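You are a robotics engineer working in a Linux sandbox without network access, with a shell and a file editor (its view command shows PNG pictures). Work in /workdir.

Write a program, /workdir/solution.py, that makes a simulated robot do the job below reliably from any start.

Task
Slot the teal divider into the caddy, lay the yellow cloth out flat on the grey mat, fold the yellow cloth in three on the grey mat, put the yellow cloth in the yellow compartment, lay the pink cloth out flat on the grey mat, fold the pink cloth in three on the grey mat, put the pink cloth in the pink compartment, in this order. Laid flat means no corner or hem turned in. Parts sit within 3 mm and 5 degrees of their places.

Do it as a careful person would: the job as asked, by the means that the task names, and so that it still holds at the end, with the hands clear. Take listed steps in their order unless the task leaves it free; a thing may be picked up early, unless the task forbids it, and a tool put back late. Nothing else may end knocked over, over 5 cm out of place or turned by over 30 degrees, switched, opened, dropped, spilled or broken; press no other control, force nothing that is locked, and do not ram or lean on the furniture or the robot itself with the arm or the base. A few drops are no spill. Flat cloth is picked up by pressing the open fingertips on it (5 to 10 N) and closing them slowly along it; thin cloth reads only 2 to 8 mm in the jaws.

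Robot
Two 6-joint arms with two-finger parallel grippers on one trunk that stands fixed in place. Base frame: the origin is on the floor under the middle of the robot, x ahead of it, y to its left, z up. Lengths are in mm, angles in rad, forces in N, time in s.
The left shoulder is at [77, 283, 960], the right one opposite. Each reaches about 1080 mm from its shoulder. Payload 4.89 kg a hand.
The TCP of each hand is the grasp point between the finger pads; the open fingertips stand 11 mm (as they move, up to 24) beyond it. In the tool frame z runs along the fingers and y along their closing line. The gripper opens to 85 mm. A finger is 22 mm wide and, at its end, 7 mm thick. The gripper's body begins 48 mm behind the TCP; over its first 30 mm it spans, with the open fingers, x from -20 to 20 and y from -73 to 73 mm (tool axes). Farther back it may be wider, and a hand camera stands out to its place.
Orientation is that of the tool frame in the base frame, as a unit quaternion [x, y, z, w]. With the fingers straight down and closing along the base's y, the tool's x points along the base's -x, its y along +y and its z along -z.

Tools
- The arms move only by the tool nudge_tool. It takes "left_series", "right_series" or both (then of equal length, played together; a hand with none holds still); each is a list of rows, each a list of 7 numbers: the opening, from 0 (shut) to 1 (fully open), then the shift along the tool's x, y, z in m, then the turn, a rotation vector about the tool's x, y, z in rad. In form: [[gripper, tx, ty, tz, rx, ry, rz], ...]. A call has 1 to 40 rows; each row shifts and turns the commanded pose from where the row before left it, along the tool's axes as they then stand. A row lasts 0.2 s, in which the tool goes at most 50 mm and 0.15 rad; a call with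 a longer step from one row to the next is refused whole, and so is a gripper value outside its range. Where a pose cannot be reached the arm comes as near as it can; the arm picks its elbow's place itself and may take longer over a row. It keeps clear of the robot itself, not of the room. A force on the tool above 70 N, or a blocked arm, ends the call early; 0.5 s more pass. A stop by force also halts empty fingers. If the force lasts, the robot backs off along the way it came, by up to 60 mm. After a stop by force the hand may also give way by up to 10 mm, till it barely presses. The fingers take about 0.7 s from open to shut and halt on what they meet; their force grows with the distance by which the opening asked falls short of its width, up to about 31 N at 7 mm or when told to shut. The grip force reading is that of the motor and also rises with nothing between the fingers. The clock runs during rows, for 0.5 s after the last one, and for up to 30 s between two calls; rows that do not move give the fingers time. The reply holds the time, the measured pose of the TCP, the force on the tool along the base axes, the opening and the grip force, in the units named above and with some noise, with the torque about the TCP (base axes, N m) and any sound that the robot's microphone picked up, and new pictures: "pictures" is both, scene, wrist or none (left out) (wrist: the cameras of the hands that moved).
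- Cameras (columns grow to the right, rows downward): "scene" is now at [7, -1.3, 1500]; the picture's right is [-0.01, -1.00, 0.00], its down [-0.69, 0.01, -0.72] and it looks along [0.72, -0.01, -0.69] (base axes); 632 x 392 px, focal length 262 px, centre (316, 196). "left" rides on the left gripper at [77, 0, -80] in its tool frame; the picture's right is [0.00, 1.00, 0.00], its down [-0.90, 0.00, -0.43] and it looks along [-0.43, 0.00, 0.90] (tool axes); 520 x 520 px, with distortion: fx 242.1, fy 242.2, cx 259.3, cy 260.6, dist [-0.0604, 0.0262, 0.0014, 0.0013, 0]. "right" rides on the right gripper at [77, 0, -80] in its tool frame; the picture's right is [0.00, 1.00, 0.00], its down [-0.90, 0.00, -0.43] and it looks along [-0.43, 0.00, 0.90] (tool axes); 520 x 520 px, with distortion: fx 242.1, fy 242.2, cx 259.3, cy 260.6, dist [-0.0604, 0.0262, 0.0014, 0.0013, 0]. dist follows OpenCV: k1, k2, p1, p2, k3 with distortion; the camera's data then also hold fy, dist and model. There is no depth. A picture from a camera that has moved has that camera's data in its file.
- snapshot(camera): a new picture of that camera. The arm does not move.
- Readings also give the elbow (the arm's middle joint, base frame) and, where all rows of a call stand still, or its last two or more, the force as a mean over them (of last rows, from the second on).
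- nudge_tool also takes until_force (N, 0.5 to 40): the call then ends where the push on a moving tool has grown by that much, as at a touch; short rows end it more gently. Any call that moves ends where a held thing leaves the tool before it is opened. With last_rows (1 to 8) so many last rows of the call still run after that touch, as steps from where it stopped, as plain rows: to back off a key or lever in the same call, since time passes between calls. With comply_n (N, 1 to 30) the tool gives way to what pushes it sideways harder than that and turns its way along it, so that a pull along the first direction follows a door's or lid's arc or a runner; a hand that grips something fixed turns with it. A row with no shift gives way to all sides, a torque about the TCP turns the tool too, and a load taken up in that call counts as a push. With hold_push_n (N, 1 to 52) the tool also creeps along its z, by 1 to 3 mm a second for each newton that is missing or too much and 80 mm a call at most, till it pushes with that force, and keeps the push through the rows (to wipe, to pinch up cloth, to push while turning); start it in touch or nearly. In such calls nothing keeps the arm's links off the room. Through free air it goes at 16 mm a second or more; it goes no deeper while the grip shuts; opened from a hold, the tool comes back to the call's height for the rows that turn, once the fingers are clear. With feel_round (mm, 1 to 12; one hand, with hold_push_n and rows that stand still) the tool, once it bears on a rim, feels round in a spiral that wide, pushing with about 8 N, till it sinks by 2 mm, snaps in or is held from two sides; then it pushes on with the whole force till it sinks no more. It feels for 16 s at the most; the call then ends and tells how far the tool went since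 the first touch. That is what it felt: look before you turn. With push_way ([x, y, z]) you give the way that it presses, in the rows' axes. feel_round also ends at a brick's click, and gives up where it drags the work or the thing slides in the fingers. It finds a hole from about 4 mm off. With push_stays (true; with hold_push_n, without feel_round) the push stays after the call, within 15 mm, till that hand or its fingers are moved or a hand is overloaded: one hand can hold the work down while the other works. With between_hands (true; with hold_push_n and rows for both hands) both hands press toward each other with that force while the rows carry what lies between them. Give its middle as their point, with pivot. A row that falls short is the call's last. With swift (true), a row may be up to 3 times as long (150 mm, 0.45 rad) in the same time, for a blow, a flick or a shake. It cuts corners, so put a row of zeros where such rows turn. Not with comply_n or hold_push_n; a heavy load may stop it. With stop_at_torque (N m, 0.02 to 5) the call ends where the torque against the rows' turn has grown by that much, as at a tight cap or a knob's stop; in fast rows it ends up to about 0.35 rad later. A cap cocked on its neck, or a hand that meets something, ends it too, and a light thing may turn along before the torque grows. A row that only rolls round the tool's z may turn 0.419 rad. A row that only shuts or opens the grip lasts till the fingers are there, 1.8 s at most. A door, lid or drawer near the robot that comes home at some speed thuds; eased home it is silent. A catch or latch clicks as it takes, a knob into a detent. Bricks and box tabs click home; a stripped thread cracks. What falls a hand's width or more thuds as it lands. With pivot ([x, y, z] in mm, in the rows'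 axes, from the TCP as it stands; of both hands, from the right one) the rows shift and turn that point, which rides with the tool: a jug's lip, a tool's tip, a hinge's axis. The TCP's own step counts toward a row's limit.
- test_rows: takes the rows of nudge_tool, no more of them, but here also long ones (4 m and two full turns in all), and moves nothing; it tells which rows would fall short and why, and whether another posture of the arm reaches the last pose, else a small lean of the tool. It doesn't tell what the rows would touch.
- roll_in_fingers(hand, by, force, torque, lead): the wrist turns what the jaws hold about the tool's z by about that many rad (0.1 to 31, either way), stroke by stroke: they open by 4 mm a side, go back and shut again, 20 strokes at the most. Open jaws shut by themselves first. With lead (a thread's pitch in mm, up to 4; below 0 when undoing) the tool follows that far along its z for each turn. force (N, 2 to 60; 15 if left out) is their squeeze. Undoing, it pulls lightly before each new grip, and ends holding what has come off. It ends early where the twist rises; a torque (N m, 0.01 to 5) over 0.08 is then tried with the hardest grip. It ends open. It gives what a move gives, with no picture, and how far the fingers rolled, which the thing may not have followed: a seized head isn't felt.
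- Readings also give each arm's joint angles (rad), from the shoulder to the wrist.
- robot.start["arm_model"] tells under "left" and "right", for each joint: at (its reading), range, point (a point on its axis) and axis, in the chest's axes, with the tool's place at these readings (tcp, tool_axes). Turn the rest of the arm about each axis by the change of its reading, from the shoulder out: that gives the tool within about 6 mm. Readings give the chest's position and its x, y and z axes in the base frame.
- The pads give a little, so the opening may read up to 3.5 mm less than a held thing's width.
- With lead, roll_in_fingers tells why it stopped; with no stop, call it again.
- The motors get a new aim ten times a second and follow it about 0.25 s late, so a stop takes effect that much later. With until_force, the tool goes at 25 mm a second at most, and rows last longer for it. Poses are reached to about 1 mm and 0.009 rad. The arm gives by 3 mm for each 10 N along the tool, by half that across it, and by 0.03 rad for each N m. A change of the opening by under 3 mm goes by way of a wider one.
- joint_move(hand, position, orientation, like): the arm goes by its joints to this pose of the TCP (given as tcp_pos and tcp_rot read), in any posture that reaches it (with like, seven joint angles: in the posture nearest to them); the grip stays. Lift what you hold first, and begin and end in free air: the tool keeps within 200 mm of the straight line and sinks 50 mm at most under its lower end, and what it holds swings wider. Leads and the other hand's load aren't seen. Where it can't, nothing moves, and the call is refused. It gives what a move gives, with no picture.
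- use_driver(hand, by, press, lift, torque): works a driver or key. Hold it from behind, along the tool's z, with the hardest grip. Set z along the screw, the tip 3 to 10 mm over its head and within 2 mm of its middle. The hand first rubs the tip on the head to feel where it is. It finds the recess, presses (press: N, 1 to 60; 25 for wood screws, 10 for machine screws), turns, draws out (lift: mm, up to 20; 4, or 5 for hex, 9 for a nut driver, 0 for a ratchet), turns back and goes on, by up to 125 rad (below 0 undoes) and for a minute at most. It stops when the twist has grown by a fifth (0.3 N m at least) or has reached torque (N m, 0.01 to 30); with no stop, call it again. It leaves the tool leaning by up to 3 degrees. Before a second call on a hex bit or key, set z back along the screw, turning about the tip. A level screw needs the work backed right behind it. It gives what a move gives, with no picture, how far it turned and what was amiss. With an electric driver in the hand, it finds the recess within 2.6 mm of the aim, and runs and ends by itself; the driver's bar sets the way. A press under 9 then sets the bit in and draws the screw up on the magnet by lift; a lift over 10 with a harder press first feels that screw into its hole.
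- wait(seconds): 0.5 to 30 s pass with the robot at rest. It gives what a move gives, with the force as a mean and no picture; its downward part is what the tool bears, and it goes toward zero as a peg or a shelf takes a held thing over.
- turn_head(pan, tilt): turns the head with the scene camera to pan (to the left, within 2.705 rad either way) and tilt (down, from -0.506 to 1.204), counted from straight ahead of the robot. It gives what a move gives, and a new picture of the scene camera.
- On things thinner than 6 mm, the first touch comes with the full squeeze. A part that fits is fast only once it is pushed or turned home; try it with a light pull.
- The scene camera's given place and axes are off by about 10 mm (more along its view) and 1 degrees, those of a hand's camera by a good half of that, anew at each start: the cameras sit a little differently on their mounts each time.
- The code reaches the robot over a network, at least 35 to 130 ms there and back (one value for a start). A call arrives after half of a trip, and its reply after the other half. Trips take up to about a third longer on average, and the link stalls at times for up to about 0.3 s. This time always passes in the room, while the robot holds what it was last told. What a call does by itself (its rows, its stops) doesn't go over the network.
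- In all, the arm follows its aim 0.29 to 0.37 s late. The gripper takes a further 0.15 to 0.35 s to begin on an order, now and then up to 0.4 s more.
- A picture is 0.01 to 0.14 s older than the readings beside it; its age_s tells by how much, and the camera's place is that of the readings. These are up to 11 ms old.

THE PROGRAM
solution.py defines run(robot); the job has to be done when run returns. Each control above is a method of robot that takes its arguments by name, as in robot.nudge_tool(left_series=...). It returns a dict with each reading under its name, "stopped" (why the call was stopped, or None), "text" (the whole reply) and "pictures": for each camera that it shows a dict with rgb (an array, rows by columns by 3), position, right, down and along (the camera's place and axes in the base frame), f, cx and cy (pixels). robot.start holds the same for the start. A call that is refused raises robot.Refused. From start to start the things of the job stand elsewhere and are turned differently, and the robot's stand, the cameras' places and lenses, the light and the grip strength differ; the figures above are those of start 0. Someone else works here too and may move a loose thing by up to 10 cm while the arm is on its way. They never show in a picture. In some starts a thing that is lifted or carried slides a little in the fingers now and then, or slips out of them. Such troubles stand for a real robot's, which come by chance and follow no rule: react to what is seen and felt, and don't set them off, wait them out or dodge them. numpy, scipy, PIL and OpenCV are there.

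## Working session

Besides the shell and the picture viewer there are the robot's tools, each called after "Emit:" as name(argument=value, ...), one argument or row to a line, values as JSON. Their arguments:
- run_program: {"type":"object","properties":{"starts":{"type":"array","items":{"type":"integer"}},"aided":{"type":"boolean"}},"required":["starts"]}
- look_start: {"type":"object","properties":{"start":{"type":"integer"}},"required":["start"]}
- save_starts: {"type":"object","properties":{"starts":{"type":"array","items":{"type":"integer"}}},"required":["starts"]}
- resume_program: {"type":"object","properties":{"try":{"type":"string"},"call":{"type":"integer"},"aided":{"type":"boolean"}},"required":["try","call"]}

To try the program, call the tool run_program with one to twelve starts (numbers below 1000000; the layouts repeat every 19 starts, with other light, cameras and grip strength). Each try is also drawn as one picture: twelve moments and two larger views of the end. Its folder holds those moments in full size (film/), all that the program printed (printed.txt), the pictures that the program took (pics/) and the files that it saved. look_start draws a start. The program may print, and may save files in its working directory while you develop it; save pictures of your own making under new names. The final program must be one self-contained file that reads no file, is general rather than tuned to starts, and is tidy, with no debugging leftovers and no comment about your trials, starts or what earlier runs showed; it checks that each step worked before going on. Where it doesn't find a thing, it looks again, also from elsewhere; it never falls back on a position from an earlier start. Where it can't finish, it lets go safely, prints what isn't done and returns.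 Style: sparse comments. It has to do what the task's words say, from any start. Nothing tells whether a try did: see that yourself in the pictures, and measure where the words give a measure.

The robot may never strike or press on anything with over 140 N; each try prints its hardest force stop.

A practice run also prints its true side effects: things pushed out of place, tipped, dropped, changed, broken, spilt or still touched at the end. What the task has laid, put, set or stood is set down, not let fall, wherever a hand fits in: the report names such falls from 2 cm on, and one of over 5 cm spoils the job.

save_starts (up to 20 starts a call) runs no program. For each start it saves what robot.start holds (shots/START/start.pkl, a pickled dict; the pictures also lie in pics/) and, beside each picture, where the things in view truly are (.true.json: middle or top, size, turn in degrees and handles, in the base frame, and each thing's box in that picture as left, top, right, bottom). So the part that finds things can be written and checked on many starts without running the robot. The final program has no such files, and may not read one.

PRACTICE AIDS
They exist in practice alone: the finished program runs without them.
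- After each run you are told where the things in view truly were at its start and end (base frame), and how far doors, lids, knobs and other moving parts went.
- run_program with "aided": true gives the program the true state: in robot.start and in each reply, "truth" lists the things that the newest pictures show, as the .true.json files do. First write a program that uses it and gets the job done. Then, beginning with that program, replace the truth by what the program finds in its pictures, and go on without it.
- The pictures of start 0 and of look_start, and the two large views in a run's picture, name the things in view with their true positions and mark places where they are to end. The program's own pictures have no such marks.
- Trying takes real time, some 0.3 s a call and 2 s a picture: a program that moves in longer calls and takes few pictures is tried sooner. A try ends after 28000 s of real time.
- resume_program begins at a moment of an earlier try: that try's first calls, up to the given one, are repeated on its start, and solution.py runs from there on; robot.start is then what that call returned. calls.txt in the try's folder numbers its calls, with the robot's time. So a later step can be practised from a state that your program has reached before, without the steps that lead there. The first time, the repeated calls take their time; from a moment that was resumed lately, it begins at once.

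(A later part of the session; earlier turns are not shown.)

```bash
cd /workdir && cat dev/p2_motion.py dev/p3_divider.py
```

```text
# ---------------------------------------------------------------- motion

CAMERA = np.array([77.0, 0.0, -80.0])
SIDE = {'left': 1, 'right': -1}
OTHER = {'left': 'right', 'right': 'left'}


class Pose:
    """TCP position, the bearing the hand's camera faces, the fingertips' lean (degrees) and the opening (mm)."""

    def __init__(self, pos, yaw=0.0, lean=(0, 0, 0), gap=85.0):
        self.pos, self.yaw, self.lean, self.gap = np.array(pos, float), float(yaw), np.array(lean, float), float(gap)

    @property
    def rot(self):
        tip = Rot.from_rotvec(np.radians([self.lean[1], -self.lean[0], 0]))
        return tip * Rot.from_euler('z', self.yaw, degrees=True) * Rot.from_quat([0, 1, 0, 0])

    @staticmethod
    def of(pos, rot, near_yaw, gap):
        z = rot.apply(UP)
        lean = at(z, 0) / max(np.hypot(z[0], z[1]), 1e-9) * np.degrees(np.arccos(np.clip(-z[2], -1, 1)))
        level = Rot.from_rotvec(np.radians([lean[1], -lean[0], 0])).inv() * rot
        return Pose(pos, near_yaw + wrap(bearing(level.apply([-1, 0, 0])) - near_yaw), lean, gap)

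    @property
    def tip(self):
        return self.pos + tip_reach(self.gap) * self.rot.apply(UP)

    def but(self, **changes):
        return Pose(**{**vars(self), **changes})

    def moved(self, shift):
        return self.but(pos=self.pos + shift)

    def toward(self, other, t):
        return Pose(**{k: v + (vars(other)[k] - v) * t for k, v in vars(self).items()})


def tip_reach(gap):
    """How far the fingertips stand beyond the TCP at this opening."""
    return float(np.interp(gap, [0, 20, 40, 60, 85], [24.0, 24.0, 22.5, 18.5, 11.0]))


def camera_at(place, yaw, tilt=0.0):
    pose = Pose(place, yaw, -tilt * heading(yaw))
    return pose.moved(-pose.rot.apply(CAMERA))


def camera_on(target, yaw, distance, slope):
    """Looks at the target `slope` degrees from upright, with it in the clear upper half of the picture."""
    sight = np.sin(np.radians(slope)) * heading(yaw) - np.cos(np.radians(slope)) * UP
    return camera_at(target - distance * sight, yaw, 13 - slope)


class Arms:
    def __init__(self, robot):
        self.robot, self.now = robot, dict(robot.start)
        self.aim = {h: Pose((0, 0, 0), gap=85 if self.width(h) > 80 else max(self.width(h) - 8, 0)) for h in HANDS}
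        self.aim = {h: self.measured(h) for h in HANDS}
        self.holding = {h: None for h in HANDS}  # the least width at which a hand still holds its load
        self.mount = {c: np.zeros(6) for c in (*HANDS, 'scene')}
        self.white = {c: np.ones(3) for c in (*HANDS, 'scene')}
        chest = np.array(robot.start['chest position'])
        self.shoulder = {h: chest + robot.start['arm_model'][h]['point'][0] for h in HANDS}

    def measured(self, h):
        return Pose.of(self.now[h + '_tcp_pos'], Rot.from_quat(self.now[h + '_tcp_rot']), self.aim[h].yaw, self.aim[h].gap)

    def width(self, h):
        return self.now[h + '_grip_width']

    def force(self, h):
        return np.array(self.now.get(h + '_mean force') or self.now[h + '_contact_force'], float)

    def look(self, camera):
        pic = self.robot.snapshot(camera=camera)['pictures'][camera]
        return View(pic, self.mount[camera], self.white[camera])

    def spare_reach(self, h, pose):
        """How much of the upper and lower arm's length is left at this pose."""
        z = pose.rot.apply(UP)
        wrist = pose.pos - 242 * z - self.shoulder[h]
        ahead = heading(bearing(wrist) + SIDE[h] * np.degrees(np.arcsin(min(134 / np.hypot(*wrist[:2]), 1))))
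        wrist = wrist - 100 * unit(np.cross(z, left_of(ahead)))
        return 812 - np.hypot(wrist @ ahead, wrist[2])

    def outward(self, h, pos):
        return unit(at(pos - self.shoulder[h], 0))

    def in_reach(self, h, pose, spare=8.0):
        """The pose, leaning outward as far as it takes to reach it."""
        for extra in range(0, 62, 2):
            leaning = pose.but(lean=pose.lean + extra * self.outward(h, pose.pos))
            if self.spare_reach(h, leaning) >= spare:
                break
        return leaning

    def tips_at(self, h, point, yaw, gap=0.0, lean=(0, 0, 0), way=None):
        """The pose with the fingertips at this point, leaning `way` (else outward) as far as the reach asks."""
        way = self.outward(h, point) if way is None else way
        for extra in range(0, 62, 2):
            pose = Pose(point, yaw, lean + extra * way, gap)
            pose = pose.moved(point - pose.tip)
            if self.spare_reach(h, pose) >= 8:
                break
        return pose

    def go(self, step=45.0, turn=0.14, **kw):
        """Plays the way points given as left= and right= together; other arguments go to nudge_tool."""
        paths = {h: kw.pop(h) for h in HANDS if h in kw}
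        paths = {h: p if isinstance(p, list) else [p] for h, p in paths.items()}
        track = {h: [self.aim[h]] for h in paths}
        for i in range(max(map(len, paths.values()))):
            legs = {h: (track[h][-1], p[min(i, len(p) - 1)]) for h, p in paths.items()}
            n = max(max(np.linalg.norm(b.pos - a.pos) / step,
                        np.radians(np.hypot(b.yaw - a.yaw, np.linalg.norm(b.lean - a.lean))) / turn)
                    for a, b in legs.values())
            n = max(int(np.ceil(n - 1e-6)), 1)
            for h, (a, b) in legs.items():
                track[h] += [a.toward(b, (k + 1) / n).but(gap=b.gap) for k in range(n)]
        for first in range(0, len(track[h]) - 1, 40):
            if not self.play({h: t[first:first + 41] for h, t in track.items()}, kw):
                return False
        return True

    def play(self, track, options):
        series = {}
        track = {h: [p.but(gap=0) for p in poses] if self.holding[h] is not None else poses for h, poses in track.items()}
        for h, poses in track.items():
            rots = [p.rot for p in poses]
            series[h + '_series'] = [
                [float(np.clip(b.gap / 85, 0, 1)), *(ra.inv().apply(b.pos - a.pos) / 1000).tolist(),
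                 *(ra.inv() * rb).as_rotvec().tolist()]
                for a, b, ra, rb in zip(poses, poses[1:], rots, rots[1:])]
        self.now = self.robot.nudge_tool(**series, **options)
        arrived = not self.now['stopped']
        for h, poses in track.items():
            pos = np.array(self.now[h + '_tcp_pos'])
            aim = poses[-1]
            if self.now['stopped']:
                fine = [a.toward(b, t / 10).but(gap=b.gap) for a, b in zip(poses, poses[1:]) for t in range(11)]
                aim = min(fine[::-1], key=lambda p: np.linalg.norm(p.pos - pos))
            if 'hold_push_n' in options:
                z = aim.rot.apply(UP)
                aim = aim.moved(z * ((pos - aim.pos) @ z + 0.3 * max(-self.force(h) @ z, 0)))
            self.aim[h] = aim
            real = self.measured(h)
            if (np.linalg.norm(real.pos - aim.pos) > 5 + 0.3 * np.linalg.norm(self.force(h))
                    or (real.rot.inv() * aim.rot).magnitude() > 0.06):
                self.aim[h], arrived = real, False
        if self.now['stopped']:
            log('   stopped:', self.now['stopped'])
        lost = [h for h in track if self.holding[h] is not None and self.width(h) < self.holding[h]]
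        if lost:
            log('   LOST', lost, [self.width(h) for h in lost])
            for h in lost:
                self.holding[h] = None
            raise Slipped
        return arrived

    def travel(self, **targets):
        """A move through free air, tried again where the arm fell behind or was stopped."""
        targets = {h: [self.in_reach(h, p) for p in (path if isinstance(path, list) else [path])]
                   for h, path in targets.items()}
        if self.go(**targets):
            return True
        return self.go(step=25.0, **{h: path[-1] for h, path in targets.items()})

    def parking(self, h):
        return Pose((480, 440 * SIDE[h], 1050))

    def rise(self, hands, z):
        low = {h: self.in_reach(h, self.aim[h].but(pos=at(self.aim[h].pos, z))) for h in hands if self.aim[h].pos[2] < z - 5}
        if low:
            self.go(**low)

    def park(self, *hands):
        hands = [h for h in hands if np.linalg.norm(self.aim[h].pos - self.parking(h).pos) > 20]
        if hands:
            self.rise(hands, TABLE_GUESS + 120)
            self.travel(**{h: self.parking(h) for h in hands})


# ---------------------------------------------------------------- the table

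class Table:
    """What is known of the work place; measuring the mat also calibrates the hand cameras."""

    def __init__(self, arms):
        self.arms = arms
        self.mats = {}
        self.caddy = self.yellow_side = None
        arms.park(*HANDS)
        rough = self.find_mat()
        for h in HANDS:
            rough = self.mats[h] = self.calibrate(h, rough)
            if h == 'left':
                arms.park(h)
        self.mat = self.mats['right']

    def head_views(self):
        for pan, tilt in ((0.0, 0.8), (-0.45, 0.75), (0.45, 0.75), (0.0, 0.55)):
            self.arms.robot.turn_head(pan=pan, tilt=tilt)
            yield self.arms.look('scene')

    def hand_views(self, h, places):
        for x, y in places:
            self.arms.travel(**{h: camera_at((x, y, TABLE_GUESS + 400), 0)})
            yield self.arms.look(h)

    def find_mat(self):
        for views in (self.head_views(), self.hand_views('left', ((600, 100), (600, -100)))):
            for view in views:
                mat = rough_mat(view)
                if mat is not None:
                    return mat
        raise Failed('the grey mat was not found')

    def calibrate(self, h, mat):
        arms, s = self.arms, SIDE[h]
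        for attempt in range(3):
            arms.white[h], arms.mount[h] = np.ones(3), np.zeros(6)
            arms.travel(**{h: camera_at(mat.point(-50, 0, 300 + 30 * attempt), 0)})
            views = [arms.look(h)]
            mat = rough_mat(views[0]) or mat
            arms.white[h] = table_white(Plan(views[0], mat.centre, 220, mat.z, 3.0).rgb)
            views[0].rgb /= arms.white[h].astype(np.float32)
            for u, v, z, yaw, tilt in ((0, 40 * s, 280, -80 * s, 0), (-150, 0, 200, 0, -12), (0, -20 * s, 240, 80 * s, 22)):
                arms.travel(**{h: camera_at(mat.point(u, v, z + 30 * attempt), yaw, tilt)})
                views.append(arms.look(h))
            fit = fit_mount(views, mat)
            if fit is not None:
                arms.mount[h] = fit[0]
                log('calib', h, np.degrees(fit[0][:3]), fit[0][3:], fit[1].centre, fit[1].yaw)
                return fit[1]
        raise Failed(f'the {h} camera could not be calibrated on the mat')

    def left_view(self):
        """A picture of the left camera, placed as the right arm measures the table."""
        view, a, b = self.arms.look('left'), self.mats['left'], self.mats['right']
        turn = Rot.from_euler('z', b.yaw - a.yaw, degrees=True).as_matrix()
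        view.R, view.pos = turn @ view.R, b.centre + turn @ (view.pos - a.centre)
        return view

    def search(self, finder, places):
        """The first result of `finder` in pictures of the head, then of the right hand."""
        self.arms.park(*HANDS)
        for view in self.head_views():
            view.rgb /= table_white(Plan(view, self.mat.centre, 260, self.mat.z, 3.0).rgb).astype(np.float32)
            found = finder(view)
            if found is not None:
                return found
        for view in self.hand_views('right', [self.mat.point(u, v)[:2] for u, v in places]):
            found = finder(view)
            if found is not None:
                return found
        return None

    def find_caddy(self):
        found = self.search(lambda view: rough_caddy(view, self.mat.centre), ((-60, -300), (-60, 0), (80, -200)))
        if found is None:
            raise Failed('the caddy was not found')
        self.caddy, self.yellow_side = found

    def measure_caddy(self):
        """Averages two looks from either side of the slot."""
        fits = []
        for attempt in range(7):
            if self.caddy is None or (attempt == 4 and not fits):
                self.find_caddy()
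            place = self.caddy.point(-25, 40 if attempt % 2 else -40, 270 + 30 * (attempt // 2))
            self.arms.travel(right=camera_at(place, self.caddy.yaw, 12))
            view = self.arms.look('right')
            self.caddy, self.yellow_side = rough_caddy(view, self.mat.centre) or (self.caddy, self.yellow_side)
            fit = fit_caddy(view, self.caddy, self.yellow_side)
            if fit is None:
                continue
            self.caddy = fit
            fits.append(fit)
            if len(fits) > 1 and np.linalg.norm(fit.centre - fits[-2].centre) < 3:
                self.caddy = Frame((fit.centre + fits[-2].centre) / 2, (fit.yaw + fits[-2].yaw) / 2)
                return
        raise Failed('the caddy could not be measured')

    def caddy_unmoved(self):
        fit = fit_caddy(self.arms.look('right'), self.caddy, self.yellow_side, 0)
        if fit is None:
            return False
        off = self.caddy.local(fit.centre)
        return abs(off[0]) < 4 and abs(off[1]) < 1.5 and abs(fit.yaw - self.caddy.yaw) < 0.5


# ---------------------------------------------------------------- the divider

class Divider:
    REST_HEIGHT = 26.5  # of the standing board's middle over the mat
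    RIM = 35.0

    def __init__(self, table):
        self.table, self.arms = table, table.arms
        self.z = table.mat.z + self.REST_HEIGHT

    def grasp_pose(self, board):
        """Square to the board and near its middle, leaning only as far as the reach asks."""
        options = []
        outward = self.arms.outward('right', board.centre)
        along = board.u * np.sign(board.u @ outward)
        across = board.v * np.sign(board.v @ outward)
        for shift in (0, 15, 30):
            for pitch in (0, 10, 20, 30):
                for roll in range(0, 46):
                    yaw = wrap(bearing(-along)) if pitch else wrap(board.yaw + 90, 180) - 90
                    rot = (Rot.from_rotvec(np.radians(roll) * np.cross(-UP, across))
                           * Pose((0, 0, 0), yaw, pitch * along).rot)
                    top = board.centre - shift * along + UP * BOARD[2] / 2
                    pose = Pose.of(top + (12 - 0.25 * roll) * rot.apply(UP), rot, yaw, 50)
                    if self.arms.spare_reach('right', pose) > 3:
                        options.append((3 * roll + 0.3 * pitch + 0.3 * shift, pose))
                        break
        if not options:
            raise Failed('the divider is out of reach')
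        return min(options, key=lambda o: o[0])[1]

    def find(self):
        board = self.table.search(lambda view: rough_board(view, self.table.mat.centre, self.z, 520),
                                  ((100, 0), (100, -250), (100, 150), (-100, 0)))
        if board is None:
            raise Failed('the divider was not found')
        return board

    def pick(self):
        arms = self.arms
        board = self.find()
        for attempt in range(6):
            across = board.v * np.sign(board.v @ arms.outward('right', board.centre))
            arms.travel(right=camera_on(board.centre, bearing(across), 290 + 30 * (attempt % 3), 38))
            view = arms.look('right')
            seen = rough_board(view, board.centre, self.z, 320)
            if seen is None:
                board = self.find()
                continue
            board, seen = seen, standing_board(view, seen)
            if seen is None:
                continue
            board = seen
            grasp = self.grasp_pose(board)
            back = -grasp.rot.apply(UP)
            arms.travel(right=[grasp.moved(110 * back), grasp.moved(45 * back)])
            seen = self.held_or_standing(arms.look('right'), board)
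            if not seen or not arms.go(right=grasp, step=8, until_force=6):
                arms.go(right=arms.aim['right'].moved(100 * back))
                continue
            arms.go(right=[grasp.but(gap=g).moved(0.01 * k * back) for k, g in enumerate((35, 22, 14, 8, 0, 0))])
            log('closed', arms.width('right'), arms.force('right'), arms.now['right_ft_torque'])
            if not 2 < arms.width('right') < 8:
                arms.go(right=[grasp, grasp.moved(100 * back)])
                continue
            arms.holding['right'] = 1.5
            arms.go(right=grasp.moved(20 * back), step=8)
            arms.go(right=grasp.moved(60 * back + (1 - back[2]) * 60 * UP), step=25)
            upright = Rot.from_euler('z', board.yaw, degrees=True)
            tipped = Rot.align_vectors([grasp.rot.apply([0, 1, 0]), board.u],
                                       [board.v * np.sign(board.v @ grasp.rot.apply([0, 1, 0])), board.u])[0] * upright
            centre = board.centre + (UP - tipped.apply(UP)) * BOARD[2] / 2
            self.hold = grasp.rot.inv().apply(centre - grasp.pos) * [1, 0, 1], grasp.rot.inv() * tipped
            return
        raise Failed('the divider could not be picked up')

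    def held_or_standing(self, view, board):
        top = np.array([board.point(u, 0, BOARD[2] / 2) for u in np.linspace(-50, 50, 21)])
        near = np.stack([top + v * board.v for v in np.linspace(-5, 5, 11)])
        return coloured(view.sample(near), 'teal').any(0).mean() > 0.7

    def tool_for(self, near, far, slide=0.0):
        """The hand's pose that puts the held board's lower corners at (aside, height over the caddy's floor)."""
        caddy, (offset, turn) = self.table.caddy, self.hold
        aside, rise = np.subtract(far, near) / BOARD[0]
        board = Rot.from_euler('ZY', [np.radians(caddy.yaw) + aside, -np.arcsin(rise)])
        centre = caddy.point(slide, *np.add(near, far) / 2) + board.apply(UP) * BOARD[2] / 2
        rot = board * Rot.from_euler('z', np.pi * (turn.apply([1, 0, 0])[0] > 0)) * turn.inv()
        return Pose.of(centre - rot.apply(offset), rot, caddy.yaw, 0)

    def hover(self):
        """Brings the board next to the slot and makes sure that the caddy is still there."""
        for attempt in range(3):
            self.arms.travel(right=self.tool_for((25, self.RIM + 28), (25, self.RIM + 28)))
            if attempt == 2 or self.table.caddy_unmoved():
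                return
            self.table.measure_caddy()

    def seen_board(self, centre):
        """The middle and the slope of the board over the slot, judged against the caddy by the left camera."""
        caddy, side = self.table.caddy, self.table.yellow_side
        for attempt in range(3):
            stand = camera_on(caddy.point(0, 0, self.RIM + 15), caddy.yaw - 90, 320 + 30 * attempt, 55 - 5 * attempt)
            if np.linalg.norm(self.arms.aim['left'].pos - stand.pos) > 1:
                self.arms.travel(left=stand)
            view = self.table.left_view()
            ends = board_ends(view, centre, caddy.u, UP)
            floor = floor_edges(view, caddy, 'yellow' if side > 0 else 'pink', 1, 8)[1:]
            if ends is not None and min(map(len, floor)) > 4:
                if self.bias is None:
                    self.bias = np.mean([np.median(caddy.local(pts)[:, 0]) for pts in floor]) * caddy.u
                log('seen', ends.mean(0) - centre, self.bias, ends[1, 2] - ends[0, 2], np.linalg.norm(ends[1] - ends[0]))
                return ends.mean(0) - self.bias, np.arcsin((ends[1, 2] - ends[0, 2]) / BOARD[0])
        return None

    def measure_hold(self):
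        """Updates how the board sits in the fingers; returns the heights of its near and far lower corner."""
        tool, (offset, turn) = self.arms.measured('right'), self.hold
        seen = self.seen_board(tool.pos + tool.rot.apply(offset))
        if seen is None:
            raise Failed('the held divider could not be seen')
        centre, slope = seen
        along = (tool.rot * turn).apply([1, 0, 0])
        slipped = slope - np.arcsin(along[2] * np.sign(along @ self.table.caddy.u))
        turn = tool.rot.inv() * Rot.from_rotvec(-slipped * self.table.caddy.v) * tool.rot * turn
        self.hold = tool.rot.inv().apply(centre - tool.pos) * [1, 0, 1], turn
        return centre[2] - self.table.caddy.z - BOARD[2] / 2 + np.array([-0.5, 0.5]) * slope * BOARD[0]

    def enter(self, sweep):
        """Feels the far end into its ribs, then the near end; each sweeps from side to side as it sinks."""
        arms, rim = self.arms, self.RIM
        t = np.linspace(0, 1, 38)
        wobble = sweep * np.sin(6 * np.pi * t) * np.interp(t, [0, 0.2, 0.75, 1], [0.5, 1, 1, 0.3])
        arms.go(right=self.tool_for((0, rim + 30), (0, rim + 14), -2), step=20)
        self.bias = None
        self.measure_hold()
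        arms.go(right=[self.tool_for((0, rim + 18), (w, rim + 1 - 12 * k), -2) for w, k in zip(wobble, t)])
        heights = self.measure_hold()
        log('far', heights - rim, arms.force('right'), arms.now['right_ft_torque'])
        if heights[1] > rim - 6:
            return False
        arms.go(right=[self.tool_for((0, rim + 10), (0, rim - 14), slide) for slide in (-1, 1, 2.2)])
        log('wall', arms.force('right'), arms.now['right_ft_torque'])
        arms.go(right=[self.tool_for((w, rim + 2 - 13 * k), (0, rim - 14), 2.2 - k) for w, k in zip(wobble, t)])
        heights = self.measure_hold()
        log('near', heights - rim, arms.force('right'), arms.now['right_ft_torque'])
        return heights.max() < rim - 6

    def press_home(self):
        """Presses the board down, and lets go if it then stands level on the caddy's floor."""
        arms = self.arms
        arms.go(right=[self.tool_for((0, 14), (0, 14)), self.tool_for((0, -6), (0, -6))], step=4, until_force=6)
        level = arms.aim['right']
        arms.go(right=[level] * 6, hold_push_n=12)
        log('down', arms.measured('right').pos - self.tool_for((0, 0), (0, 0)).pos, arms.force('right'), arms.now['right_ft_torque'])
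        arms.go(right=level)
        if not self.seated():
            return False
        arms.holding['right'] = None
        arms.go(right=level.but(gap=30))
        arms.go(right=level.but(gap=30).moved(80 * UP))
        return True

    def seated(self):
        place = self.table.caddy.point(0, 0, BOARD[2] / 2)
        seen = self.seen_board(place)
        return seen is not None and abs(seen[0] - place)[2] < 5 and abs(seen[1]) < 0.02

    def slot_in(self):
        self.table.measure_caddy()
        self.pick()
        self.hover()
        for attempt in range(3):
            if self.enter(2.5 + 0.7 * (attempt % 3)) and self.press_home():
                log('seated', self.seated())
                return
            self.arms.go(right=self.arms.aim['right'].moved(45 * UP), step=12)
```

```bash
cd /workdir && cat dev/p4_cloth.py dev/dbg.py dev/e15.py dev/lg.sh dev/tops.py
```

```text
# ---------------------------------------------------------------- the cloths

class Pincher:
    """Pinches, carries, lays down and draws cloth with one hand or both."""
    HELD = 0.8  # least opening that counts as cloth in the jaws

    def __init__(self, arms):
        self.arms = arms

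    def pose(self, h, point, yaw, gap):
        """Keeps the closing line level; to reach far, the hand leans about that line and turns a little."""
        options = []
        for turn in (0, -15, 15, -30, 30, -45, 45):
            way = heading(yaw + turn)
            pose = self.arms.tips_at(h, point, yaw + turn, gap, way=way * np.sign(way @ self.arms.outward(h, point)))
            options.append((np.linalg.norm(pose.lean) + 0.35 * abs(turn), pose))
        return min(options, key=lambda o: o[0])[1]

    def hover(self, poses):
        arms = self.arms
        arms.rise(poses, min(p.pos[2] for p in poses.values()) + 70)
        return arms.travel(**{h: [p.moved(110 * UP), p.moved(55 * UP)] for h, p in poses.items()})

    def press(self, hands, force, rows=10):
        self.arms.go(**{h: [self.arms.aim[h]] * rows for h in hands}, hold_push_n=force)

    def touch(self, poses, force, rows=10):
        """Sets the fingertips down; False if one of them met something above the cloth."""
        arms = self.arms
        arms.go(**{h: p.moved(4 * UP) for h, p in poses.items()}, step=12, until_force=4)
        self.press(poses, force, rows)
        heights = [arms.measured(h).tip[2] - p.tip[2] for h, p in poses.items()]
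        log('  touch', np.array(heights), [(arms.force(h).round(1), arms.now[h + '_ft_torque']) for h in poses])
        return max(heights) < 14

    def slide_finger(self, h, way, gaps, shift=0 * UP):
        """Way points that move only the finger on the side `way`, while the other one stands still."""
        pose = self.arms.aim[h]
        line = pose.rot.apply([0, 1, 0])
        line = line * np.sign(line @ way)
        return [pose.but(gap=g).moved(line * (g - pose.gap) / 2 + shift * (k + 1) / len(gaps) + 0.01 * k * UP)
                for k, g in enumerate(gaps)]

    def pinch(self, poses, ways, force=9, least=1.3):
        """Gathers the cloth under the fingertips from the side `ways`; a hand that misses tries further in."""
        arms, todo = self.arms, dict(poses)
        for _ in range(3):
            if not self.touch(todo, force):
                break
            arms.go(**{h: self.slide_finger(h, ways[h], [*np.arange(p.gap - 4, 0, -4), 0, 0, 0]) for h, p in todo.items()},
                    hold_push_n=force)
            arms.go(**{h: arms.aim[h].moved(10 * UP) for h in todo}, step=10)
            log('  pinched', [(h, arms.width(h)) for h in todo])
            todo = {h: p.moved(-5 * ways[h]) for h, p in todo.items() if arms.width(h) < least}
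            if not todo:
                for h in poses:
                    arms.holding[h] = self.HELD
                return True
            arms.go(**{h: [p.moved(16 * UP)] * 3 for h, p in todo.items()})
        self.let_go(poses, 40)
        return False

    def let_go(self, hands, gap):
        arms = self.arms
        for h in hands:
            arms.holding[h] = None
        arms.go(**{h: [arms.aim[h].but(gap=gap)] * 3 for h in hands})
        arms.go(**{h: arms.aim[h].moved(70 * UP) for h in hands}, step=25)

    def smooth_out(self, ways, gap, shifts):
        """Presses the pinches down, opens them toward `ways` and draws the cloth on by `shifts`."""
        arms = self.arms
        for h in ways:
            arms.holding[h] = None
        self.press(ways, 5, 6)
        arms.go(**{h: self.slide_finger(h, way, [*np.arange(5, gap, 5), gap, gap]) for h, way in ways.items()}, hold_push_n=5)
        if max(np.linalg.norm(s) for s in shifts.values()) > 1:
            arms.go(**{h: arms.aim[h].moved(s) for h, s in shifts.items()}, step=6, hold_push_n=3)
        arms.go(**{h: arms.aim[h].moved(70 * UP) for h in ways}, step=25)

    def draw(self, points, shifts, yaw):
        """Pins the cloth with shut fingertips and draws it along."""
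        arms = self.arms
        poses = {h: arms.tips_at(h, p, yaw - 90 * SIDE[h]) for h, p in points.items()}
        self.hover(poses)
        if self.touch(poses, 3, 8):
            arms.go(**{h: arms.aim[h].moved(s) for h, s in shifts.items()}, step=8, hold_push_n=3)
        arms.go(**{h: arms.aim[h].moved(70 * UP) for h in points}, step=25)


class Cloth:
    GAP = 30.0
    HEM = 12.0  # of cloth left outside a pinch at an edge
    V = {}

    def __init__(self, table, name):
        self.table, self.arms, self.name = table, table.arms, name
        self.fingers = Pincher(self.arms)
        self.mat = table.mat
        self.place = None

    def on_mat(self, point, margin=0.0):
        return bool((abs(self.mat.local(point)) < MAT_SIDE / 2 - margin).all())

    def find(self):
        table = self.table
        sheet = table.search(lambda view: find_sheet(view, self.name, self.mat.centre, np.array([420, 650]),
                                                     self.mat.z + 10, table.caddy, 2.5), ((0, 0), (0, 250), (150, 100)))
        if sheet is None:
            raise Failed(f'the {self.name} cloth was not found')
        self.place = sheet.frame.centre

    def look(self):
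        """The cloth as the nearer hand's camera sees it from above."""
        arms, mat = self.arms, self.mat
        for attempt in range(6):
            if self.place is None:
                self.find()
            h = 'left' if self.place[1] > mat.centre[1] + 90 else 'right'
            z = mat.z + (1 if self.on_mat(self.place) else 8)
            aside = Pose(at(self.place, mat.z + 220) + [-60, -330 * SIDE[h], 0], arms.aim[OTHER[h]].yaw)
            arms.rise(HANDS, mat.z + 100)
            arms.travel(**{h: camera_on(at(self.place, z), 0, 330, 5), OTHER[h]: aside})
            sheet = find_sheet(arms.look(h), self.name, self.place, 260, z, self.table.caddy)
            if sheet is None:
                self.place = None
                continue
            centred = np.linalg.norm(at(sheet.frame.centre - self.place, 0)) < 70
            self.place = sheet.frame.centre
            if centred:
                show(self, sheet)
                return sheet
        raise Failed(f'the {self.name} cloth could not be seen')

    def unmoved(self, sheet, h):
        """Whether the outline under this hand still lies where it was seen."""
        plan = Plan(self.arms.look(h), self.arms.aim[h].tip, 60, sheet.plan.z, 2.0)
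        differs = coloured(plan.rgb, self.name) != (sheet.covers(plan.grid) > 0.5)
        log('  unmoved', differs[tones(plan.rgb)[2] > 0.25].mean())
        return differs[tones(plan.rgb)[2] > 0.25].mean() < 0.3

    def is_flat(self, sheet):
        return (np.sqrt(sheet.area) > 0.965 * CLOTH and sheet.sides().min() > 0.955 * CLOTH
                and all(sheet.corner_angle(*c) < 112 and self.on_mat(sheet.corner(*c), 4) for c in CORNERS))

    def take(self, sheet, poses, ways, **options):
        """Pinches at these poses; notes the line between the hands and how they are turned against it."""
        arms = self.arms
        self.fingers.hover(poses)
        if not self.unmoved(sheet, 'right') or not self.fingers.pinch(poses, ways, **options):
            return False
        a, b = (arms.aim[h].tip for h in HANDS)
        self.line, self.span = Frame(at((a + b) / 2, self.mat.z), bearing(a - b) - 90), np.linalg.norm(at(a - b, 0))
        return True

    def held_at(self, frame, u, z, lean=0.0, left_lean=0.0):
        """The hands' poses with the held line across a frame, the fingers leaning along its u."""
        return {h: self.arms.tips_at(h, frame.point(u, SIDE[h] * self.span / 2, z), frame.yaw + self.turn[h], 0,
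                                     (lean + left_lean * (h == 'left')) * frame.u) for h in HANDS}

    def follow(self, path, **options):
        return self.arms.go(**{h: [poses[h] for poses in path] for h in HANDS}, **options)

    def carry(self, frame, end, path, **options):
        """Moves the held line through (advance, height, lean of the fingers ahead) points toward this end of a frame."""
        return self.follow([self.held_at(frame, end * u, z, end * lean) for u, z, lean in path], **options)

    def edge_poses(self, sheet, end):
        """Pinches across the edge at its two corners, with both fingertips on the cloth and clear of a tub's walls."""
        corners = {h: sheet.corner(end, SIDE[h]) for h in HANDS}
        edge = Frame(corners['right'], bearing(corners['left'] - corners['right']) - 90)
        walled = not self.on_mat(sheet.frame.centre)
        poses = {}
        for h in HANDS:
            for more in range(0, 40, 2):
                point = corners[h] - end * (self.HEM + 4 * walled + self.GAP / 2) * edge.u - SIDE[h] * (15 + more) * edge.v
                pose = self.fingers.pose(h, at(point, self.mat.z + 2 + 2 * walled), edge.yaw - 90 * SIDE[h], self.GAP)
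                pads = [point + pose.rot.apply([x, y * (self.GAP / 2 + 3), 0]) for x in (-7, 7) for y in (-1, 1)]
                room = sheet.size[1] / 2 - abs(sheet.frame.local(point)[1])
                needed = 23 + 0.55 * np.linalg.norm(pose.lean) + 0.25 * abs(wrap(pose.yaw - sheet.frame.yaw + 90, 180))
                if sheet.covers(pads).min() > 0.5 and room >= walled * needed:
                    break
            poses[h] = pose
            log('  take', h, corners[h], more, pose.yaw, pose.lean)
        return poses, edge

    def best_end(self, sheet):
        return max((-1, 1), key=lambda e: min(sheet.squareness(e, s) for s in (-1, 1)) + sheet.edge_length(e) / 1000)

    def draw_nearer(self, sheet):
        """The left hand draws the near corners to where the right hand reaches them too."""
        self.arms.park('right')
        frame = sheet.frame
        for side in (-1, 1):
            corner = frame.local(sheet.corner(-1, side))
            point = frame.point(corner[0] + 14, side * min(side * corner[1] - 14, sheet.size[1] / 2 - 25))
            self.fingers.draw({'left': at(point, self.mat.z + 4)}, {'left': -85 * frame.u}, frame.yaw)

    def lay(self, sheet, end):
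        """Lifts the cloth by an edge, pulls that taut and draws the cloth out over the mat."""
        arms, mat = self.arms, self.mat
        poses, edge = self.edge_poses(sheet, end)
        if end < 0 and np.linalg.norm(poses['right'].lean) > self.V.get('far', 14):
            self.draw_nearer(sheet)
            return False
        if not self.take(sheet, poses, {h: end * edge.u for h in HANDS}):
            return False
        self.turn = {h: poses[h].yaw - edge.yaw for h in HANDS}
        hang = CLOTH - self.HEM - self.GAP
        self.carry(self.line, end, [(-10, 50, 0), (-90, hang + 45, 0)], step=35)
        self.carry(mat, end, [(-150, hang + 45, 0)], step=40)
        self.span = CLOTH
        self.carry(mat, end, [(-150, hang + 45, 0)], step=4, until_force=1.5)
        self.span = np.linalg.norm(arms.aim['left'].tip - arms.aim['right'].tip) - 4
        log('  span', self.span)
        last = 150 - self.HEM - self.GAP
        self.carry(mat, end, [(-150, hang + 5, 0), (-105, hang - 35, 22), (0, hang / 2, 45), (last - 30, 36, 45), (last - 5, 24, 45)], step=30)
        self.carry(mat, end, [(last - 9, 9, 32), (last - 13, 6, 0)], step=8)
        self.fingers.smooth_out({h: end * mat.u for h in HANDS}, 40, {h: 13 * end * mat.u + 3 * SIDE[h] * mat.v for h in HANDS})
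        self.place = mat.centre
        return True

    def draw_edge(self, sheet, end):
        """Draws the two corners at this end apart and along the mat, which pulls the wrinkles out."""
        frame, mat = sheet.frame, self.mat
        points = {h: at(sheet.corner(end, SIDE[h]) - 13 * end * frame.u - 15 * SIDE[h] * frame.v, mat.z + 2) for h in HANDS}
        goals = {h: mat.point(145 if end > 0 else -127, SIDE[h] * (max(sheet.edge_length(end), CLOTH) / 2 - 14), 2) for h in HANDS}
        self.fingers.draw(points, {h: goals[h] - points[h] for h in HANDS}, frame.yaw)

    def spread(self):
        end, strokes = 0, 0
        for _ in range(18):
            sheet = self.look()
            if end < 0 and self.is_flat(sheet):
                return sheet
            drawable = self.on_mat(sheet.frame.centre, 80) and np.sqrt(sheet.area) > 0.7 * CLOTH
            if end and drawable and strokes < 6:
                end, strokes = -end, strokes + 1
                self.draw_edge(sheet, end)
            else:
                end, strokes = self.best_end(sheet), 0
                end *= self.lay(sheet, end)
        raise Failed(f'the {self.name} cloth could not be laid flat')

    def fold(self, sheet):
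        """Pinches the far crease and lays it just short of the near edge, so that three panels lie on each other."""
        arms, fingers, frame = self.arms, self.fingers, sheet.frame
        step = self.V.get('step', 18)
        poses, goals = {}, {}
        for h in HANDS:
            near, far = (sheet.corner(end, SIDE[h]) for end in (-1, 1))
            point = far + (near - far) / 3 + step / 3 * frame.u - 17 * SIDE[h] * frame.v
            for _ in range(20):
                if sheet.covers([point + 14 * SIDE[h] * frame.v + k * frame.u for k in (-20, 20)]).min() > 0.5:
                    break
                point = point - 2 * SIDE[h] * frame.v
            poses[h] = fingers.pose(h, at(point, self.mat.z + 2), frame.yaw - 90 * SIDE[h], self.GAP)
            goals[h] = frame.point(frame.local(near)[0] + self.GAP / 2 + step, frame.local(point)[1] + SIDE[h])
        if not self.take(sheet, poses, {h: frame.u for h in HANDS}):
            return
        starts = {h: at(arms.aim[h].tip, frame.z) for h in HANDS}
        self.follow([{h: arms.tips_at(h, starts[h] + share * (goals[h] - starts[h]) + z * UP, poses[h].yaw, 0, lean * frame.u) for h in HANDS}
                     for share, z, lean in ((0.06, 24, 0), (0.25, 50, 0), (0.5, 59, 9), (0.78, 44, 27), (1, 12, 45))], step=12)
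        arms.holding = {h: None for h in HANDS}
        self.follow([{h: arms.aim[h].but(gap=g).moved(UP * g / 3) for h in HANDS} for g in (10, 20, 20, 20)])
        self.follow([{h: arms.aim[h].moved(z * UP - u * frame.u) for h in HANDS} for u, z in ((34, 5), (45, 60))], step=10)
        self.place = frame.point(-80, 0)

    def compartment(self):
        table = self.table
        side = table.yellow_side * (1 if self.name == 'yellow' else -1)
        return Frame(table.caddy.point(0, 65 * side), table.caddy.yaw + 90)

    def take_strip(self, sheet):
        """Pinches the folded cloth at both ends of its near side, the outer fingers on the lowest panel's hem."""
        frame, poses = sheet.frame, {}
        outline = frame.local(sheet.outline)
        gap, flap, tilt = self.V.get('gap', 30), self.V.get('flap', 9), self.V.get('tilt', 3)
        for h in HANDS:
            v = frame.local(sheet.corner(-1, SIDE[h]))[1] - 18 * SIDE[h]
            u = np.median(outline[(abs(outline[:, 1] - v) < 11) & (outline[:, 0] < 0), 0])
            poses[h] = self.arms.tips_at(h, at(frame.point(u + flap + gap / 2, v), self.mat.z + 3), frame.yaw - 90, gap, tilt * frame.u)
        self.turn = {h: -90 for h in HANDS}
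        self.drop = sheet.size[0] - flap - gap
        return self.take(sheet, poses, {h: -frame.u for h in HANDS})

    def store(self, sheet):
        """Carries the folded cloth hanging from its long side and lays it down across the compartment."""
        arms, fingers, goal = self.arms, self.fingers, self.compartment()
        if not self.take_strip(sheet):
            return
        line = self.line
        self.span += 2
        self.carry(line, 1, [(6, 28, 0), (40, 70, 0), (45, 125, 0)], step=15)
        arms.look('scene')
        turning = [Frame(line.centre + t * (goal.centre - line.centre), line.yaw + t * (goal.yaw - line.yaw)) for t in np.linspace(0.2, 1, 5)]
        log('  carried', self.follow([self.held_at(f, 42, 125, 0, -min(10 * k + 10, 25)) for k, f in enumerate(turning)], step=25),
            [arms.width(h) for h in HANDS], arms.aim['left'].lean)
        arms.look('right'); arms.look('left'); arms.look('scene')
        path = [self.held_at(goal, u, z, 0, -25) for u, z in ((44, 64), (26, 36), (-6, 9))]
        for poses in path:
            least = goal.z + 9 + max(np.linalg.norm(poses['left'].lean) - 27, 0) * 1.2
            poses['left'] = poses['left'].moved(UP * max(least - poses['left'].tip[2], 0))
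        log('  lowered', self.follow(path[:1], step=15), self.follow(path[1:], step=8, until_force=4), arms.aim['left'].lean,
            [goal.local(arms.measured(h).tip).round().tolist() + [round(arms.measured(h).tip[2] - goal.z)] for h in HANDS])
        arms.holding['left'] = None
        arms.go(left=fingers.slide_finger('left', -goal.u, [8, 16, 22, 22, 22]))
        arms.go(left=arms.aim['left'].moved(-60 * arms.aim['left'].rot.apply(UP) + 60 * UP), step=20)
        fingers.smooth_out({'right': -goal.u}, 28, {'right': 0 * UP})
        if self.V.get('fix'):
            in_caddy(self)
            pose = arms.tips_at('right', goal.point(-4, self.span / 2, 4), goal.yaw - 90)
            fingers.hover({'right': pose})
            fingers.touch({'right': pose}, 5, 4)
            fingers.smooth_out({'right': -goal.u}, 28, {'right': 0 * UP})

np.set_printoptions(precision=2, suppress=True, linewidth=220)
_LOG = []
_ARMS = []


def log(*a):
    t = _ARMS[0].now.get('time_s', 0) if _ARMS else 0
    with open('log.txt', 'a') as f:
        print('%6.1f' % t, *[round(float(x), 2) if isinstance(x, (float, np.floating)) else x for x in a], file=f)


def truth(arms, name):
    t = [t for t in arms.robot.snapshot(camera='scene').get('truth', []) if name + ' cloth' == t['name']]
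    if t:
        c = np.array(t[0].get('corners', np.zeros((4, 3))))
        log('truth', t[0]['centre'], c.astype(int).tolist(), 'top', t[0].get('top_z'), 'sides', np.linalg.norm(c - np.roll(c, 1, 0), axis=1).round())


def oblique(arms, mat, yaw=90):
    arms.rise(HANDS, mat.z + 110)
    arms.travel(left=Pose(mat.point(0, 330, 260)), right=camera_on(mat.point(0, 0, 0), yaw, 330, 58))
    arms.look('right')

_STARTS = [[675, 360, 1068], [623, 295, 1084], [541, 146, 1078], [589, 283, 1037], [675, 317, 1024], [499, 255, 1059], [650, 356, 1052], [632, 245, 1060], [645, 264, 1060], [645, 321, 1013], [672, 332, 1015], [657, 360, 1041], [528, 345, 1024], [673, 359, 1022], [652, 234, 1034], [585, 375, 999], [658, 262, 1034], [687, 314, 1036], [522, 206, 1085]]


def layout(robot):
    return int(np.argmin(np.linalg.norm(np.array(_STARTS) - robot.start['left_tcp_pos'], axis=1)))


def thing(reply, name):
    return [t for t in reply['truth'] if t['name'] == name][0]


_N = [0]


def picture(plan, tag):
    _N[0] += 1
    cv2.imwrite('top%02d_%s.png' % (_N[0], tag), np.clip(plan.rgb * 215, 0, 255).astype(np.uint8).transpose(1, 0, 2)[::-1, ::-1, ::-1])


def show(cloth, sheet):
    picture(sheet.plan, cloth.name)
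    k = [(e, s) for e in (-1, 1) for s in (-1, 1)]
    log('SHEET', _N[0], cloth.mat.local(sheet.frame.centre).round(), round(sheet.frame.yaw), 'size', sheet.size.round(), 'side', round(np.sqrt(sheet.area)),
        'ang', [round(sheet.corner_angle(*c)) for c in CORNERS], 'sides', sheet.sides().round(),
        'top', [t.get('top_z', 0) - 743 for t in getattr(cloth.arms, 'truth', []) if t['name'] == cloth.name + ' cloth'])


def _look(self, camera):
    reply = self.robot.snapshot(camera=camera)
    self.truth = reply.get('truth') or []
    return View(reply['pictures'][camera], self.mount[camera], self.white[camera])


Arms.look = _look


def in_caddy(cloth):
    arms, goal = cloth.arms, cloth.compartment()
    arms.rise(HANDS, goal.z + 110)
    arms.travel(left=arms.parking('left'))
    arms.travel(right=camera_on(goal.centre, 0, 330, 5))
    picture(Plan(arms.look('right'), goal.centre, 260, goal.z + 5), 'caddy')
    log('CADDY', [(Frame(goal.centre, goal.yaw - 90).local(t['corners']).round().astype(int).tolist(), t['top_z'] - 743) for t in arms.truth if t['name'] == cloth.name + ' cloth'])

def run(robot):
    arms = Arms(robot); _ARMS.append(arms)
    Cloth.V = {0: dict(tilt=3, step=18, fix=1), 12: dict(tilt=0, step=18), 7: dict(tilt=5, step=18, fix=1), 2: dict(tilt=3, step=22, fix=1),
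               4: dict(tilt=3, step=18, gap=38), 6: dict(tilt=5, step=22), 14: dict(tilt=0, step=22, gap=38, fix=1), 5: dict(tilt=3, step=14, flap=7)}[layout(robot)]
    log('VARIANT', Cloth.V)
    table = Table(arms)
    Divider(table).slot_in()
    for name in ('yellow', 'pink'):
        cloth = Cloth(table, name)
        try:
            cloth.fold(cloth.spread())
            cloth.store(cloth.look())
        except Slipped:
            cloth.fingers.let_go(HANDS, 40)
        in_caddy(cloth)
#!/bin/bash
# lg.sh RUN [grep -v pattern]
for d in $(ls -d runs/$1_start* | sort -t t -k3 -n); do echo "== $d"; sed 's/np.float64//g; s/array//g; s/; the commanded.*//; s/stopped: stopped in/stop/; s/  */ /g; s/[][(),'"'"']//g' $d/log.txt | grep -Ev "${2:-@@@}" | cut -c1-${3:-150}; done
import sys,glob,cv2,numpy as np
# tops.py RUN scale [first last] [starts...]: one row of top views a start
run,sc=sys.argv[1],float(sys.argv[2]); a,b=int(sys.argv[3]),int(sys.argv[4]); only=sys.argv[5:]
rows=[]
for d in sorted(glob.glob(f'runs/{run}_start*'),key=lambda s:int(s.split('start')[1])):
    if only and d.split('start')[1] not in only: continue
    r=[]
    for f in sorted(glob.glob(d+'/top*.png'))[a-1:b]:
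        im=cv2.imread(f); c=im.shape[0]//2; im=cv2.resize(im[c-185:c+185,c-185:c+185],None,fx=sc,fy=sc,interpolation=cv2.INTER_AREA if sc<1 else cv2.INTER_CUBIC)
        cv2.putText(im,d.split('start')[1]+':'+f.split('top')[1][:2],(2,12),0,0.45,(0,0,255),1); r.append(im)
    rows.append(r)
h=max(i.shape[0] for r in rows for i in r); n=max(map(len,rows)); per=max(1,int(1700/(h*n)))
W=np.zeros((h*((len(rows)+per-1)//per),h*n*min(per,len(rows)),3),np.uint8)
for k,r in enumerate(rows):
    for j,i in enumerate(r): W[k//per*h:k//per*h+i.shape[0],((k%per)*n+j)*h:((k%per)*n+j)*h+i.shape[1]]=i
cv2.imwrite('v/a.png',W)
```

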